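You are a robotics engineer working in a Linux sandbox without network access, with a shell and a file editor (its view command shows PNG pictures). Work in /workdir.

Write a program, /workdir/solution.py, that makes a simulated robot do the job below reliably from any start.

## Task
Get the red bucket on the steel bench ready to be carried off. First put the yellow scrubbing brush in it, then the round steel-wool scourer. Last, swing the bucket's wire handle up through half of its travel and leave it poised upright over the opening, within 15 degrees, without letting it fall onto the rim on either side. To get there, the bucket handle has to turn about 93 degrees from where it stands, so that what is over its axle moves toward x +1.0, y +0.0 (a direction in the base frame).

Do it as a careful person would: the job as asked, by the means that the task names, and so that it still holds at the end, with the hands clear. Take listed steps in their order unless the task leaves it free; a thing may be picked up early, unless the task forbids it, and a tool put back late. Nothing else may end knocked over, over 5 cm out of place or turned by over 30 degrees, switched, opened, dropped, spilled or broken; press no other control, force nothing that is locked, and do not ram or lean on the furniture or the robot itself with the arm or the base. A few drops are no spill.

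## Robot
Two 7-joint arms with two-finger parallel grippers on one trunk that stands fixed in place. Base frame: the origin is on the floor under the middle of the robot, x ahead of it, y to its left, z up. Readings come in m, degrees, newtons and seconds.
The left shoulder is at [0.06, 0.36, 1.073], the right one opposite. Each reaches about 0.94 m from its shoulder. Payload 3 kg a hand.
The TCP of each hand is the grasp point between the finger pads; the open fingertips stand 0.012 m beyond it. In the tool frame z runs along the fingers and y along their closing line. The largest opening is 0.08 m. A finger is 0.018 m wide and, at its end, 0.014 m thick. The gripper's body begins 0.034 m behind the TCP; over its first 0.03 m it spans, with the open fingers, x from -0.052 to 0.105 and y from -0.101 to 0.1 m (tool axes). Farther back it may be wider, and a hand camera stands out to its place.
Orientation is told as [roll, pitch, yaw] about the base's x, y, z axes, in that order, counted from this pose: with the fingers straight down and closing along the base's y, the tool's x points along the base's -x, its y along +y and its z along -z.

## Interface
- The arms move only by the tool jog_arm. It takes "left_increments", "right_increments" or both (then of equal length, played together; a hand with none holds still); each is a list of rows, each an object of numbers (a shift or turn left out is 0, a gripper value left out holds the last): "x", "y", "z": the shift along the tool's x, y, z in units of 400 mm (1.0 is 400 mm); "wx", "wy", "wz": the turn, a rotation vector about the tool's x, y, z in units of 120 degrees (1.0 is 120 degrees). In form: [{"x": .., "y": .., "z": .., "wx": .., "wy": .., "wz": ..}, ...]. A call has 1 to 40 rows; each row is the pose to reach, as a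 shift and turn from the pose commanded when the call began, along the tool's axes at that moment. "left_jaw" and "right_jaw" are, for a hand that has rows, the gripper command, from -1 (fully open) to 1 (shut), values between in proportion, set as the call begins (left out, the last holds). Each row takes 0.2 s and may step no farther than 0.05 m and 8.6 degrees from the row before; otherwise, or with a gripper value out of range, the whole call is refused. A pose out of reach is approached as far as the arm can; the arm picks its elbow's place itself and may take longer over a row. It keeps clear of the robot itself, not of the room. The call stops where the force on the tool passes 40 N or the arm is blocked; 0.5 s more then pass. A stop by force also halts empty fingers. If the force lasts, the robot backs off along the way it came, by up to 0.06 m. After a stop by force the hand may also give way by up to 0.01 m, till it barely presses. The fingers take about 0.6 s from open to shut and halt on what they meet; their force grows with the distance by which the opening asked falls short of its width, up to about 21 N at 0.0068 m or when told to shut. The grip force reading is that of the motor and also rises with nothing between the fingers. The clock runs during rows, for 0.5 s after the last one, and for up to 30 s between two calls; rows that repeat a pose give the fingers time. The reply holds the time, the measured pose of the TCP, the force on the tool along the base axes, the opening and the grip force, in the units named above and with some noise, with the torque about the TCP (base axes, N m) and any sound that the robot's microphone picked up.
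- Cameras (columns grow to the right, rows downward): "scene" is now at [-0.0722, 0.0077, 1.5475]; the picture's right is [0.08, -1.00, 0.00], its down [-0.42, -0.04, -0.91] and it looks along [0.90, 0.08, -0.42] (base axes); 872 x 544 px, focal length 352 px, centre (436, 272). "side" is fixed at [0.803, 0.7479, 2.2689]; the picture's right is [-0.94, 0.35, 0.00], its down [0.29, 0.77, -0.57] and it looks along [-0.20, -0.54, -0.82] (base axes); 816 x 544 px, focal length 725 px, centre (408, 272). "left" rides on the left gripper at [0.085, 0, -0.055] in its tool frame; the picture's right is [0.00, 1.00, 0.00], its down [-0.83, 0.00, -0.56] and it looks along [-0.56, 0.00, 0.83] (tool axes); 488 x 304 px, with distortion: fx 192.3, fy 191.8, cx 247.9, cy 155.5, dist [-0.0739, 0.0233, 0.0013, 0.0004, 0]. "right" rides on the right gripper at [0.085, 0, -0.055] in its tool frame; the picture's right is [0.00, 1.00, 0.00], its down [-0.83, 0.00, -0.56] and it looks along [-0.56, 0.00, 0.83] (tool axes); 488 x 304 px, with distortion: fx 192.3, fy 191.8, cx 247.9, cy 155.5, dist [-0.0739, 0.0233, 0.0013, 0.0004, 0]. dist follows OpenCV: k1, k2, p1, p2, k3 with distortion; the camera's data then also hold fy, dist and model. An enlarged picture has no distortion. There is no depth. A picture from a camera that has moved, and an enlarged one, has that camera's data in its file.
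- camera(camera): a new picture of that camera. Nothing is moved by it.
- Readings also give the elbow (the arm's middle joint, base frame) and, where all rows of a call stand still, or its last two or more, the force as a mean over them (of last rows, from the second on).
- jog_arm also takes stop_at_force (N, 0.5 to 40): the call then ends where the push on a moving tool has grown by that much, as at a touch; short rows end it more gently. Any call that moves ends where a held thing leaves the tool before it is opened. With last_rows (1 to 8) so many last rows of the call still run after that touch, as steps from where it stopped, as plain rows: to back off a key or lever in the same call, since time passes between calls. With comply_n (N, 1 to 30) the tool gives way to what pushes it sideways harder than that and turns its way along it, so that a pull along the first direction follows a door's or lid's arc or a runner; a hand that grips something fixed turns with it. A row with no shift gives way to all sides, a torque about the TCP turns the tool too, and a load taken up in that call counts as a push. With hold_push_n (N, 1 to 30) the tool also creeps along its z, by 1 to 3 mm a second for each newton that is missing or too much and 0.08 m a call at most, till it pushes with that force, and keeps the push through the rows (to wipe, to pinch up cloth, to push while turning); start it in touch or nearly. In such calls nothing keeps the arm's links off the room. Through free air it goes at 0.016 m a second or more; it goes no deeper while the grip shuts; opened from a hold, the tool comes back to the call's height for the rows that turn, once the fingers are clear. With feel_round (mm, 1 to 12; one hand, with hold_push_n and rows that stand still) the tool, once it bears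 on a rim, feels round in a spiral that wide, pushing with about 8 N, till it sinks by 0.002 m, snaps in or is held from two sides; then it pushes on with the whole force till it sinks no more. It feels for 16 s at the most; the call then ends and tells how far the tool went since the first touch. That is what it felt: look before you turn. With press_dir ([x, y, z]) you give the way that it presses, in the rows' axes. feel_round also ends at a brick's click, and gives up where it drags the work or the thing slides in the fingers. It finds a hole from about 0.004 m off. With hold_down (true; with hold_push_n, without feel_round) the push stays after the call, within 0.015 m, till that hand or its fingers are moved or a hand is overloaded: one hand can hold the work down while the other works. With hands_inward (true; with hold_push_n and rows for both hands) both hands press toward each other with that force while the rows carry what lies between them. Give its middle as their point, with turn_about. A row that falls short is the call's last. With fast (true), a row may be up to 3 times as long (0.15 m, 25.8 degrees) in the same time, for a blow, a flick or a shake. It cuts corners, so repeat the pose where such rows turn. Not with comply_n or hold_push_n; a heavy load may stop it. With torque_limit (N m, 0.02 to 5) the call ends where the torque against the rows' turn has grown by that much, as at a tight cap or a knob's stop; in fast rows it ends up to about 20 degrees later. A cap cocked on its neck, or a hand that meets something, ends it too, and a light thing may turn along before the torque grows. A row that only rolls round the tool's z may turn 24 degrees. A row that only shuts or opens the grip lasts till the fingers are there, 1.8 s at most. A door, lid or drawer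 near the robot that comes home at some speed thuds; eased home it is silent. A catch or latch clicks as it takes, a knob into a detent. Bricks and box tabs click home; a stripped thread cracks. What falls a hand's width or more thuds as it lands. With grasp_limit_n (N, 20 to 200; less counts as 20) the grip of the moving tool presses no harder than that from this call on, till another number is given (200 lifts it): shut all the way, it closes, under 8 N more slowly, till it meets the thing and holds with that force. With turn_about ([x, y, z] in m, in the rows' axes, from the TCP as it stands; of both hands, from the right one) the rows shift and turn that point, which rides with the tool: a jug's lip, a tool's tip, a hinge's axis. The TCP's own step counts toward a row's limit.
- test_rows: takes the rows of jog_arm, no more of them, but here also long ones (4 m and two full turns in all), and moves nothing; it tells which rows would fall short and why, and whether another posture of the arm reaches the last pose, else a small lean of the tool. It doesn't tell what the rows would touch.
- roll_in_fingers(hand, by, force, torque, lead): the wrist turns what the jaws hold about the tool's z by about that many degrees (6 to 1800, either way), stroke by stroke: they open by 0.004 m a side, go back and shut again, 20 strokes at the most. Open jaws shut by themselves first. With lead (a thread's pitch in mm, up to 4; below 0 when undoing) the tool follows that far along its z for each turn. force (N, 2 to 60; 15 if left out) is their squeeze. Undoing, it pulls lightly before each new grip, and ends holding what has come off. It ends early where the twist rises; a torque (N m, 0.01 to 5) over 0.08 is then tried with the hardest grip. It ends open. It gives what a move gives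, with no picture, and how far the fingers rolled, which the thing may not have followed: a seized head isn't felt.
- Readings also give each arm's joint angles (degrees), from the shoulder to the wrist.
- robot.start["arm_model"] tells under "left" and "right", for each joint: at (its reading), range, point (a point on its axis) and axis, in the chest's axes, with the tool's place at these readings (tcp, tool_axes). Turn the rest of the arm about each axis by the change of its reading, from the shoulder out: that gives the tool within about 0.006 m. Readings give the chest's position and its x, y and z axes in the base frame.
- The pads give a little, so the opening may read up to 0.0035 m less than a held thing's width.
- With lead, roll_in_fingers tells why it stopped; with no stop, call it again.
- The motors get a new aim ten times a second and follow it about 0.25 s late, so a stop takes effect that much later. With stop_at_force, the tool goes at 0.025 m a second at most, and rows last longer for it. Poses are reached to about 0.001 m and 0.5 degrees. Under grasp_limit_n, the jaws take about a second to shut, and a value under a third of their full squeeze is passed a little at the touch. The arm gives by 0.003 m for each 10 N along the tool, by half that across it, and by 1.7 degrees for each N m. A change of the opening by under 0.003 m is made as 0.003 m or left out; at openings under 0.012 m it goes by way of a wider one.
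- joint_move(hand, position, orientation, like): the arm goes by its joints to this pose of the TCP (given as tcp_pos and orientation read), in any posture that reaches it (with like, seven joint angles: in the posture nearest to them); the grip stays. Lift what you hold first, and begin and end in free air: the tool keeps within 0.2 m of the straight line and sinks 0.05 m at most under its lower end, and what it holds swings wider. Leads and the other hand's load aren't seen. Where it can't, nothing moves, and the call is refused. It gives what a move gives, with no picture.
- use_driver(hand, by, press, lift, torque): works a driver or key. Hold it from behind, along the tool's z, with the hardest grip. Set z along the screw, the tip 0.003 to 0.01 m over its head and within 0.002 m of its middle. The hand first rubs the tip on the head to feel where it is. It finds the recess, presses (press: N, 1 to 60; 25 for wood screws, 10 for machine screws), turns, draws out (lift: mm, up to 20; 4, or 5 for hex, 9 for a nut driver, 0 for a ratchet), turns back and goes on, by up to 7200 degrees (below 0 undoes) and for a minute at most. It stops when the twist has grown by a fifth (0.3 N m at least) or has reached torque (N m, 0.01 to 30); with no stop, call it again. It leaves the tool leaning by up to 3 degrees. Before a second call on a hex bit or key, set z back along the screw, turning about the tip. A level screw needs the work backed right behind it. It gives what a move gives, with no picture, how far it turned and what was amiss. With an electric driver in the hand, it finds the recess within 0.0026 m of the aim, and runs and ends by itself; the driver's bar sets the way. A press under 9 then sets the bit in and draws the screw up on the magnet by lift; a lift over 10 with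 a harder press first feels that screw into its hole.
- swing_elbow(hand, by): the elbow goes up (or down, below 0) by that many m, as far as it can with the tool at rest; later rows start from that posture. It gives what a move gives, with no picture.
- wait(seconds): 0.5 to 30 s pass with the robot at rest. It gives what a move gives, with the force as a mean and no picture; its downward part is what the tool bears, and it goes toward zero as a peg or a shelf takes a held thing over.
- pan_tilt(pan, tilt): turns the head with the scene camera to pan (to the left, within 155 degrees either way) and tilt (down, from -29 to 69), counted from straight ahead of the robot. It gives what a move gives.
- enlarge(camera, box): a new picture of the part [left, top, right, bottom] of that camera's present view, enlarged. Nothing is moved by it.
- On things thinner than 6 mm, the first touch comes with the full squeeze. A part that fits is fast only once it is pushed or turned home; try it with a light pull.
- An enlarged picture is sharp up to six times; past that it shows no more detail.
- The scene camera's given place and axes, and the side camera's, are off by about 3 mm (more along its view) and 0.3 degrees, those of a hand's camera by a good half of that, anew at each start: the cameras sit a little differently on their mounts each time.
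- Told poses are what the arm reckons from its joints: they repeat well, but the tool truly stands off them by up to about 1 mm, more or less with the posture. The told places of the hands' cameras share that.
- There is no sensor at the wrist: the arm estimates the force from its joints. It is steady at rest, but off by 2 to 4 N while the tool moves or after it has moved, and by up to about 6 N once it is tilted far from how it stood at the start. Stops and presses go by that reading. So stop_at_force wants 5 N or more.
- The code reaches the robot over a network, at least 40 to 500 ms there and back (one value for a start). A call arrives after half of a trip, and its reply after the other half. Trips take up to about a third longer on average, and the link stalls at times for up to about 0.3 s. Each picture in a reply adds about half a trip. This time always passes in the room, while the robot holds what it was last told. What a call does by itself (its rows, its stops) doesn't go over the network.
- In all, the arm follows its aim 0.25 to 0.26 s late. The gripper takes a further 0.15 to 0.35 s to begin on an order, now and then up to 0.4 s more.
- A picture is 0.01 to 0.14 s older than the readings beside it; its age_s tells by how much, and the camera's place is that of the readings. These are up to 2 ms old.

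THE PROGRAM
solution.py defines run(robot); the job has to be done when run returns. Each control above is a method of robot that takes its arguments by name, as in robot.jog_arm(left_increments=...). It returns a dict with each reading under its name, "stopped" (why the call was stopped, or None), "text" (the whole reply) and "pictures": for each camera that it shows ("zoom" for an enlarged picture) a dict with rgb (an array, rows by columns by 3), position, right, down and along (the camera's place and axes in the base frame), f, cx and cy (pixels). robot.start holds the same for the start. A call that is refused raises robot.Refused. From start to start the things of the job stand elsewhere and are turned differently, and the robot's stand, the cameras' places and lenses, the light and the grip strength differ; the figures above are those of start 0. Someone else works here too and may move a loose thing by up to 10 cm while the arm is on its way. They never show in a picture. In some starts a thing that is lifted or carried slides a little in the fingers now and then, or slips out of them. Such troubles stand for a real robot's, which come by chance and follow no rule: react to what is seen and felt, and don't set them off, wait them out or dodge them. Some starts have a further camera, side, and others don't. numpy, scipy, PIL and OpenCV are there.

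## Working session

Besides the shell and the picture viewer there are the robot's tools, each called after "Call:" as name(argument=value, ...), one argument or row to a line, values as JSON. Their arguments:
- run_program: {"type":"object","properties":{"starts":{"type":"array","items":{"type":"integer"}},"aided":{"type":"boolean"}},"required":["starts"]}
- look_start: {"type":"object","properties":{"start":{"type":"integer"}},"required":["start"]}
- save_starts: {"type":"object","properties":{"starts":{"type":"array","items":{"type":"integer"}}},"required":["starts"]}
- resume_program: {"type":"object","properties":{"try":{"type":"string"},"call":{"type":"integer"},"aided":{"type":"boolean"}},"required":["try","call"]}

Start 0 reads:
time_s: 0.0
left_tcp_pos: [0.3045, 0.1421, 1.4606]
left_orientation: [0.0, -0.1, -0.1]
left_ft_force: [0.0, 0.0, 0.0]
left_ft_torque: [0.0, 0.0, 0.0]
left_width: 0.0801
left_finger_force: 0.0
left_joint angles: [29.0, -22.9, 7.5, 81.0, 3.4, 121.6, 37.7]
left_elbow: [0.0129, 0.374, 1.396]
right_tcp_pos: [0.3068, -0.1368, 1.4757]
right_orientation: [0.0, 0.0, 0.0]
right_ft_force: [0.0, 0.0, 0.0]
right_ft_torque: [0.0, 0.0, 0.0]
right_width: 0.0801
right_finger_force: 0.0
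right_joint angles: [31.3, -19.5, 6.7, 75.0, 2.7, 124.3, 39.1]
right_elbow: [0.0312, -0.3659, 1.3979]
chest position: [0.0001, -0.0, 1.0731]
chest axes: [[1.0, -0.0002, 0.0], [0.0002, 1.0, 0.0], [0.0, 0.0, 1.0]]
head pan, tilt: [4.8, 25.1]
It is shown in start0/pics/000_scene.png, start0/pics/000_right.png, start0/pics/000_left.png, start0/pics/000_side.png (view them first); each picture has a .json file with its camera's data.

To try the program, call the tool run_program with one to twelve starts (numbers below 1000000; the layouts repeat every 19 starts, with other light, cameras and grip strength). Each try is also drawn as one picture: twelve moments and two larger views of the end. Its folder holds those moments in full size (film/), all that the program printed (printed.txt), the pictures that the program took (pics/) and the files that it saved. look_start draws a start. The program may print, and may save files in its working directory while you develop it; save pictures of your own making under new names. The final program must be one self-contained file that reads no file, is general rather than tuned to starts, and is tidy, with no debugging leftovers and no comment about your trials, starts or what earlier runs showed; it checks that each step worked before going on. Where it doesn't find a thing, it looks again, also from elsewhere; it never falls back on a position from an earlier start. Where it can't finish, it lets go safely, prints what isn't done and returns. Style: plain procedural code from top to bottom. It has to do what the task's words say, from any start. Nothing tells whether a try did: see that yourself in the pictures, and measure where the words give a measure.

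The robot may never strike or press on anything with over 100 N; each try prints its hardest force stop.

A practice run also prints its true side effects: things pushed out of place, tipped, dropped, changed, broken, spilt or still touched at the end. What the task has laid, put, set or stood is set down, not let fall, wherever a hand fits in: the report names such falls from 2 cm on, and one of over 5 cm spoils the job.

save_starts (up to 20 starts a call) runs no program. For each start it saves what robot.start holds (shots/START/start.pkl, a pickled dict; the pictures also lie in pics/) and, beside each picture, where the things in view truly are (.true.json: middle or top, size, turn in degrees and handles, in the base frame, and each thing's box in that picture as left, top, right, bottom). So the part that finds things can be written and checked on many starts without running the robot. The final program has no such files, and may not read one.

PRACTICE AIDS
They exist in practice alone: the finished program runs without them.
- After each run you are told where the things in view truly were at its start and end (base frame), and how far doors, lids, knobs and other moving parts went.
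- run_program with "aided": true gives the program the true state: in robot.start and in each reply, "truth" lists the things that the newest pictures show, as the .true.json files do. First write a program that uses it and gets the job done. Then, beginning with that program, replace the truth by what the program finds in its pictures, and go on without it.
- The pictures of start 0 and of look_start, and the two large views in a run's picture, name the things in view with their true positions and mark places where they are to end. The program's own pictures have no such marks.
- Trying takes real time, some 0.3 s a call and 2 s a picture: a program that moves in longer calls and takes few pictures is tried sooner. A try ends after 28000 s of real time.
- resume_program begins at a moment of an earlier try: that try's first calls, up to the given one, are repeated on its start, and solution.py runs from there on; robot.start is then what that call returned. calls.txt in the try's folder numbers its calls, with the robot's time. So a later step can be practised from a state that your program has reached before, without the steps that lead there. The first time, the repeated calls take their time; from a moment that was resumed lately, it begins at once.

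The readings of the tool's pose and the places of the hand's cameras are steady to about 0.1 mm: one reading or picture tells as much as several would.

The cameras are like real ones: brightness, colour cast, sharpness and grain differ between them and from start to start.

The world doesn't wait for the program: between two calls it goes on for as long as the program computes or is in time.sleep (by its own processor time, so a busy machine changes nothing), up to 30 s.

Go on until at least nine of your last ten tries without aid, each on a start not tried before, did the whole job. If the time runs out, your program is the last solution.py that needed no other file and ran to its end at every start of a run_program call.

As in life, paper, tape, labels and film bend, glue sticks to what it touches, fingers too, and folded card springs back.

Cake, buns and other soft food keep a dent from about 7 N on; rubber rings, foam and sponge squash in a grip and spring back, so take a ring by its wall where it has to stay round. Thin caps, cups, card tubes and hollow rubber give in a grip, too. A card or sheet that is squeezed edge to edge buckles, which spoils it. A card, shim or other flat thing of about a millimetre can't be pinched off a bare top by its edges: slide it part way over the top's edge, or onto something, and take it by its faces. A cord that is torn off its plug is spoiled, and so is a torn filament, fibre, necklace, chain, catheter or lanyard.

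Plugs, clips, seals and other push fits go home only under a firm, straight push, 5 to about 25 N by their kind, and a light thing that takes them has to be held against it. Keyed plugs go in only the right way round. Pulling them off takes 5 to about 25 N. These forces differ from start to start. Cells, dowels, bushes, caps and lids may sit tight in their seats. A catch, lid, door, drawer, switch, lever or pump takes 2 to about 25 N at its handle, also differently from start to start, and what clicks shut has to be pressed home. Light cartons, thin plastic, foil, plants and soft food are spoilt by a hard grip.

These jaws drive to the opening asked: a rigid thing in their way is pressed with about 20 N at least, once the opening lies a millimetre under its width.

```bash
cd /workdir; ls -laR . | head -50; cat start0/pics/*.json; nproc; python3 -V; python3 -c "import cv2, scipy, numpy; print(cv2.__version__, scipy.__version__, numpy.__version__)"
```

```text
.:
total 16
drwxr-xr-x  4 agent agent 4096 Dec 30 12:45 .
drwxr-xr-x 22 root  root  4096 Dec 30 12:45 ..
drwxr-xr-x  2 agent agent 4096 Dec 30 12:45 pics
drwxr-xr-x  3 agent agent 4096 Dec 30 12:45 start0

./pics:
total 8
drwxr-xr-x 2 agent agent 4096 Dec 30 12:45 .
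drwxr-xr-x 4 agent agent 4096 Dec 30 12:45 ..

./start0:
total 12
drwxr-xr-x 3 agent agent 4096 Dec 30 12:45 .
drwxr-xr-x 4 agent agent 4096 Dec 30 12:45 ..
drwxr-xr-x 2 agent agent 4096 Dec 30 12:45 pics

./start0/pics:
total 1684
drwxr-xr-x 2 agent agent   4096 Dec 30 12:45 .
drwxr-xr-x 3 agent agent   4096 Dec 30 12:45 ..
-rw-r--r-- 1 agent agent    270 Jan  1  1970 000_left.json
-rw-r--r-- 1 agent agent 201011 Jan  1  1970 000_left.png
-rw-r--r-- 1 agent agent    274 Jan  1  1970 000_right.json
-rw-r--r-- 1 agent agent 192402 Jan  1  1970 000_right.png
-rw-r--r-- 1 agent agent    199 Jan  1  1970 000_scene.json
-rw-r--r-- 1 agent agent 653877 Jan  1  1970 000_scene.png
-rw-r--r-- 1 agent agent    196 Jan  1  1970 000_side.json
-rw-r--r-- 1 agent agent 644220 Jan  1  1970 000_side.png
{"position": [0.2185, 0.1428, 1.5151], "right": [0.0011, 1.0, 0.0009], "down": [0.8252, -0.0014, 0.5649], "along": [0.5649, 0.0, -0.8253], "f": 192.3, "cx": 247.9, "cy": 155.5, "fy": 191.8, "dist": [-0.0739, 0.0233, 0.0013, 0.0004, 0], "model": "radial", "age_s": 0.099}{"position": [0.2208, -0.1364, 1.5308], "right": [0.0003, 1.0, 0.0008], "down": [0.8259, -0.0007, 0.5638], "along": [0.5638, 0.0005, -0.8259], "f": 192.3, "cx": 247.9, "cy": 155.5, "fy": 191.8, "dist": [-0.0739, 0.0233, 0.0013, 0.0004, 0], "model": "radial", "age_s": 0.095}{"position": [-0.0722, 0.0077, 1.5475], "right": [0.0829, -0.9966, 0.0], "down": [-0.4221, -0.0351, -0.9059], "along": [0.9028, 0.0751, -0.4235], "f": 352.0, "cx": 436.0, "cy": 272.0, "age_s": 0.088}{"position": [0.803, 0.7479, 2.2689], "right": [-0.9357, 0.3527, 0.0], "down": [0.2891, 0.767, -0.5729], "along": [-0.2021, -0.5361, -0.8196], "f": 724.7, "cx": 408.0, "cy": 272.0, "age_s": 0.109}2
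Python 3.13.15
4.12.0 1.16.1 2.3.5
```

View /workdir/start0/pics/000_scene.png

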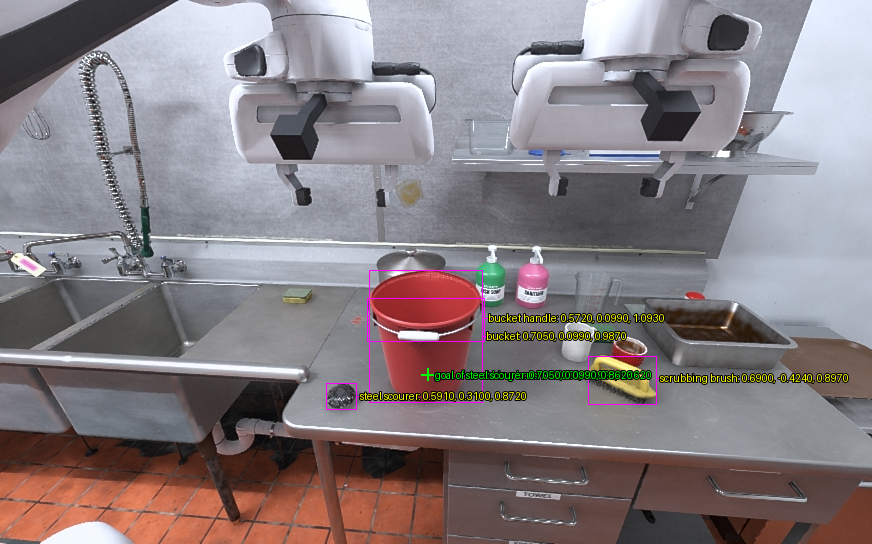

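View /workdir/start0/pics/000_side.png

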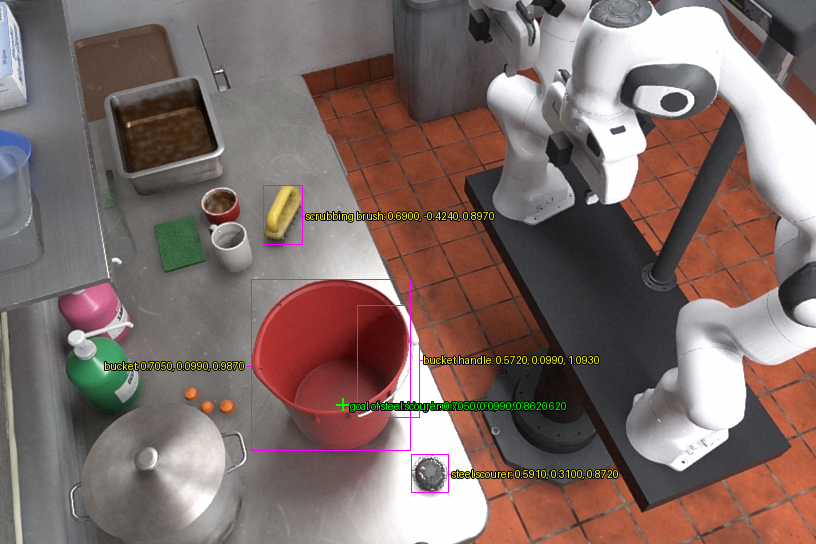

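View /workdir/start0/pics/000_left.png

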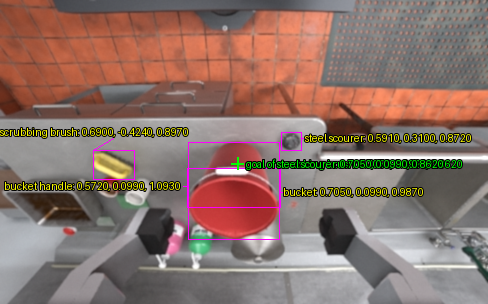

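View /workdir/start0/pics/000_right.png

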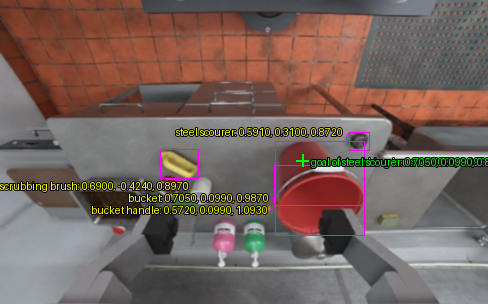

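Call:
save_starts(
  starts=[0,1,2,3,4,5,6,7,8,9,10,11,12,13,14,15,16,17,18],
)

```text
shots/0: start.pkl, pics/000_scene.true.json, pics/000_right.true.json, pics/000_left.true.json, pics/000_side.true.json
shots/1: start.pkl, pics/000_scene.true.json, pics/000_right.true.json, pics/000_left.true.json, pics/000_side.true.json
shots/2: start.pkl, pics/000_scene.true.json, pics/000_right.true.json, pics/000_left.true.json, pics/000_side.true.json
shots/3: start.pkl, pics/000_scene.true.json, pics/000_right.true.json, pics/000_left.true.json, pics/000_side.true.json
shots/4: start.pkl, pics/000_scene.true.json, pics/000_right.true.json, pics/000_left.true.json, pics/000_side.true.json
shots/5: start.pkl, pics/000_scene.true.json, pics/000_right.true.json, pics/000_left.true.json, pics/000_side.true.json
shots/6: start.pkl, pics/000_scene.true.json, pics/000_right.true.json, pics/000_left.true.json, pics/000_side.true.json
shots/7: start.pkl, pics/000_scene.true.json, pics/000_right.true.json, pics/000_left.true.json, pics/000_side.true.json
shots/8: start.pkl, pics/000_scene.true.json, pics/000_right.true.json, pics/000_left.true.json, pics/000_side.true.json
shots/9: start.pkl, pics/000_scene.true.json, pics/000_right.true.json, pics/000_left.true.json, pics/000_side.true.json
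shots/10: start.pkl, pics/000_scene.true.json, pics/000_right.true.json, pics/000_left.true.json, pics/000_side.true.json
shots/11: start.pkl, pics/000_scene.true.json, pics/000_right.true.json, pics/000_left.true.json, pics/000_side.true.json
shots/12: start.pkl, pics/000_scene.true.json, pics/000_right.true.json, pics/000_left.true.json, pics/000_side.true.json
shots/13: start.pkl, pics/000_scene.true.json, pics/000_right.true.json, pics/000_left.true.json, pics/000_side.true.json
shots/14: start.pkl, pics/000_scene.true.json, pics/000_right.true.json, pics/000_left.true.json, pics/000_side.true.json
shots/15: start.pkl, pics/000_scene.true.json, pics/000_right.true.json, pics/000_left.true.json, pics/000_side.true.json
shots/16: start.pkl, pics/000_scene.true.json, pics/000_right.true.json, pics/000_left.true.json, pics/000_side.true.json
shots/17: start.pkl, pics/000_scene.true.json, pics/000_right.true.json, pics/000_left.true.json, pics/000_side.true.json
shots/18: start.pkl, pics/000_scene.true.json, pics/000_right.true.json, pics/000_left.true.json, pics/000_side.true.json
```

```bash
cd /workdir; ls -R shots | head -40
```

```text
shots:
0
1
10
11
12
13
14
15
16
17
18
2
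3
4
5
6
7
8
9

shots/0:
pics
start.pkl

shots/0/pics:
000_left.json
000_left.png
000_left.true.json
000_right.json
000_right.png
000_right.true.json
000_scene.json
000_scene.png
000_scene.true.json
000_side.json
000_side.png
000_side.true.json

shots/1:
```

```bash
cd /workdir; cat shots/0/pics/000_scene.true.json; echo; python3 -c "
import pickle, numpy as np
s=pickle.load(open('shots/0/start.pkl','rb'))
for k,v in s.items():
    if k=='pictures':
        for c,p in v.items(): print(c,{a:(b.shape if a=='rgb' else b) for a,b in p.items()})
    else: print(k,repr(v))
"
```

```text
{"time_s": 0.0, "things": [{"name": "scrubbing brush", "centre": [0.69, -0.424, 0.897], "size": [0.163, 0.063, 0.084], "yaw": -126.0, "tilt": 0, "foot_top_z": [0.855, 0.939], "handles": [[0.695, -0.417, 0.93]], "box": [588, 356, 656, 404]}, {"name": "bucket", "centre": [0.705, 0.099, 0.987], "size": [0.28, 0.276, 0.265], "yaw": -90.0, "tilt": 0, "foot_top_z": [0.855, 1.12], "box": [369, 270, 482, 402]}, {"name": "steel scourer", "centre": [0.591, 0.31, 0.872], "size": [0.074, 0.074, 0.035], "yaw": -58.0, "tilt": 0, "foot_top_z": [0.855, 0.89], "box": [326, 383, 356, 409]}, {"name": "bucket handle", "centre": [0.572, 0.099, 1.093], "handles": [[0.559, 0.099, 1.092]], "moves": "turns", "axis": [0.0, -1.0, 0.0], "pivot": [0.705, 0.099, 1.1], "now": 93.0, "shut_open": [93.0, -93.0], "box": [367, 298, 484, 341]}]}
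stopped None
text 'time_s: 0.0\nleft_tcp_pos: [0.3045, 0.1421, 1.4606]\nleft_orientation: [0.0, -0.1, -0.1]\nleft_ft_force: [0.0, 0.0, 0.0]\nleft_ft_torque: [0.0, 0.0, 0.0]\nleft_width: 0.0801\nleft_finger_force: 0.0\nleft_joint angles: [29.0, -22.9, 7.5, 81.0, 3.4, 121.6, 37.7]\nleft_elbow: [0.0129, 0.374, 1.396]\nright_tcp_pos: [0.3068, -0.1368, 1.4757]\nright_orientation: [0.0, 0.0, 0.0]\nright_ft_force: [0.0, 0.0, 0.0]\nright_ft_torque: [0.0, 0.0, 0.0]\nright_width: 0.0801\nright_finger_force: 0.0\nright_joint angles: [31.3, -19.5, 6.7, 75.0, 2.7, 124.3, 39.1]\nright_elbow: [0.0312, -0.3659, 1.3979]\nchest position: [0.0001, -0.0, 1.0731]\nchest axes: [[1.0, -0.0002, 0.0], [0.0002, 1.0, 0.0], [0.0, 0.0, 1.0]]\nhead pan, tilt: [4.8, 25.1]'
time_s 0.0
left_tcp_pos [0.3045, 0.1421, 1.4606]
left_orientation [0.0, -0.1, -0.1]
left_ft_force [0.0, 0.0, 0.0]
left_ft_torque [0.0, 0.0, 0.0]
left_width 0.0801
left_finger_force 0.0
left_joint angles [29.0, -22.9, 7.5, 81.0, 3.4, 121.6, 37.7]
left_elbow [0.0129, 0.374, 1.396]
right_tcp_pos [0.3068, -0.1368, 1.4757]
right_orientation [0.0, 0.0, 0.0]
right_ft_force [0.0, 0.0, 0.0]
right_ft_torque [0.0, 0.0, 0.0]
right_width 0.0801
right_finger_force 0.0
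right_joint angles [31.3, -19.5, 6.7, 75.0, 2.7, 124.3, 39.1]
right_elbow [0.0312, -0.3659, 1.3979]
chest position [0.0001, -0.0, 1.0731]
chest axes [[1.0, -0.0002, 0.0], [0.0002, 1.0, 0.0], [0.0, 0.0, 1.0]]
head pan, tilt [4.8, 25.1]
scene {'position': array([-0.0722,  0.0077,  1.5475]), 'right': array([ 0.0829, -0.9966,  0.    ]), 'down': array([-0.4221, -0.0351, -0.9059]), 'along': array([ 0.9028,  0.0751, -0.4235]), 'f': 352.0, 'cx': 436.0, 'cy': 272.0, 'age_s': 0.088, 'rgb': (544, 872, 3)}
right {'position': array([ 0.2208, -0.1364,  1.5308]), 'right': array([3.e-04, 1.e+00, 8.e-04]), 'down': array([ 8.259e-01, -7.000e-04,  5.638e-01]), 'along': array([ 5.638e-01,  5.000e-04, -8.259e-01]), 'f': 192.3, 'cx': 247.9, 'cy': 155.5, 'fy': 191.8, 'dist': array([-0.0739,  0.0233,  0.0013,  0.0004,  0.    ]), 'model': 'radial', 'age_s': 0.095, 'rgb': (304, 488, 3)}
left {'position': array([0.2185, 0.1428, 1.5151]), 'right': array([1.1e-03, 1.0e+00, 9.0e-04]), 'down': array([ 0.8252, -0.0014,  0.5649]), 'along': array([ 0.5649,  0.    , -0.8253]), 'f': 192.3, 'cx': 247.9, 'cy': 155.5, 'fy': 191.8, 'dist': array([-0.0739,  0.0233,  0.0013,  0.0004,  0.    ]), 'model': 'radial', 'age_s': 0.099, 'rgb': (304, 488, 3)}
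side {'position': array([0.803 , 0.7479, 2.2689]), 'right': array([-0.9357,  0.3527,  0.    ]), 'down': array([ 0.2891,  0.767 , -0.5729]), 'along': array([-0.2021, -0.5361, -0.8196]), 'f': 724.7, 'cx': 408.0, 'cy': 272.0, 'age_s': 0.109, 'rgb': (544, 816, 3)}
arm_model {'left': {'at': [29.03, -22.88, 7.51, 80.99, 3.39, 121.61, 37.68], 'range': [[-164.0, 164.0], [-99.0, 99.0], [-164.0, 164.0], [6.0, 174.0], [-164.0, 164.0], [-33.0, 179.0], [-209.0, 119.0]], 'point': [[0.06, 0.36, 0.0], [0.06, 0.36, 0.0], [-0.0474, 0.4196, 0.2911], [0.0132, 0.3736, 0.3229], [0.2345, 0.1961, 0.5946], [0.2345, 0.1961, 0.5946], [0.3042, 0.1422, 0.4877]], 'axis': [[0.0, 0.0, -1.0], [0.4852, 0.8744, 0.0], [0.3399, -0.1886, -0.9213], [0.5863, 0.8085, 0.0508], [-0.673, 0.5211, -0.5249], [0.612, 0.7909, 0.0004], [-0.001, 0.0002, 1.0]], 'slides': [False, False, False, False, False, False, False], 'tcp': [0.3043, 0.1422, 0.3877], 'tool_axes': [[-1.0, 0.0008, -0.001], [0.0008, 1.0, -0.0002], [0.001, -0.0002, -1.0]]}, 'right': {'at': [31.3, -19.49, 6.71, 75.02, 2.72, 124.3, 39.15], 'range': [[-164.0, 164.0], [-99.0, 99.0], [-164.0, 164.0], [6.0, 174.0], [-164.0, 164.0], [-33.0, 179.0], [-209.0, 119.0]], 'point': [[0.06, -0.36, 0.0], [0.06, -0.36, 0.0], [-0.0301, -0.4148, 0.2979], [0.0309, -0.3664, 0.3252], [0.2384, -0.1925, 0.6098], [0.2384, -0.1925, 0.6098], [0.3066, -0.1369, 0.5028]], 'axis': [[0.0, 0.0, 1.0], [-0.5194, 0.8545, 0.0], [-0.2851, -0.1733, 0.9427], [-0.6099, 0.7915, -0.039], [0.6406, 0.5214, 0.5638], [-0.6314, 0.7755, 0.0002], [0.0, 0.0003, -1.0]], 'slides': [False, False, False, False, False, False, False], 'tcp': [0.3066, -0.1369, 0.4028], 'tool_axes': [[-1.0, -0.0001, 0.0], [-0.0001, 1.0, 0.0003], [0.0, 0.0003, -1.0]]}}
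```

```bash
cd /workdir; mkdir -p viz; python3 -c "
from PIL import Image, ImageDraw
for k,rng in enumerate([range(1,7),range(7,13),range(13,19)]):
    W=Image.new('RGB',(872*2,544*3))
    for i,s in enumerate(rng):
        im=Image.open(f'shots/{s}/pics/000_scene.png').convert('RGB'); ImageDraw.Draw(im).text((5,5),str(s),fill=(255,255,0))
        W.paste(im,((i%2)*872,(i//2)*544))
    W.save(f'viz/scenes{k}.png')
"
```

```text
(no output)
```

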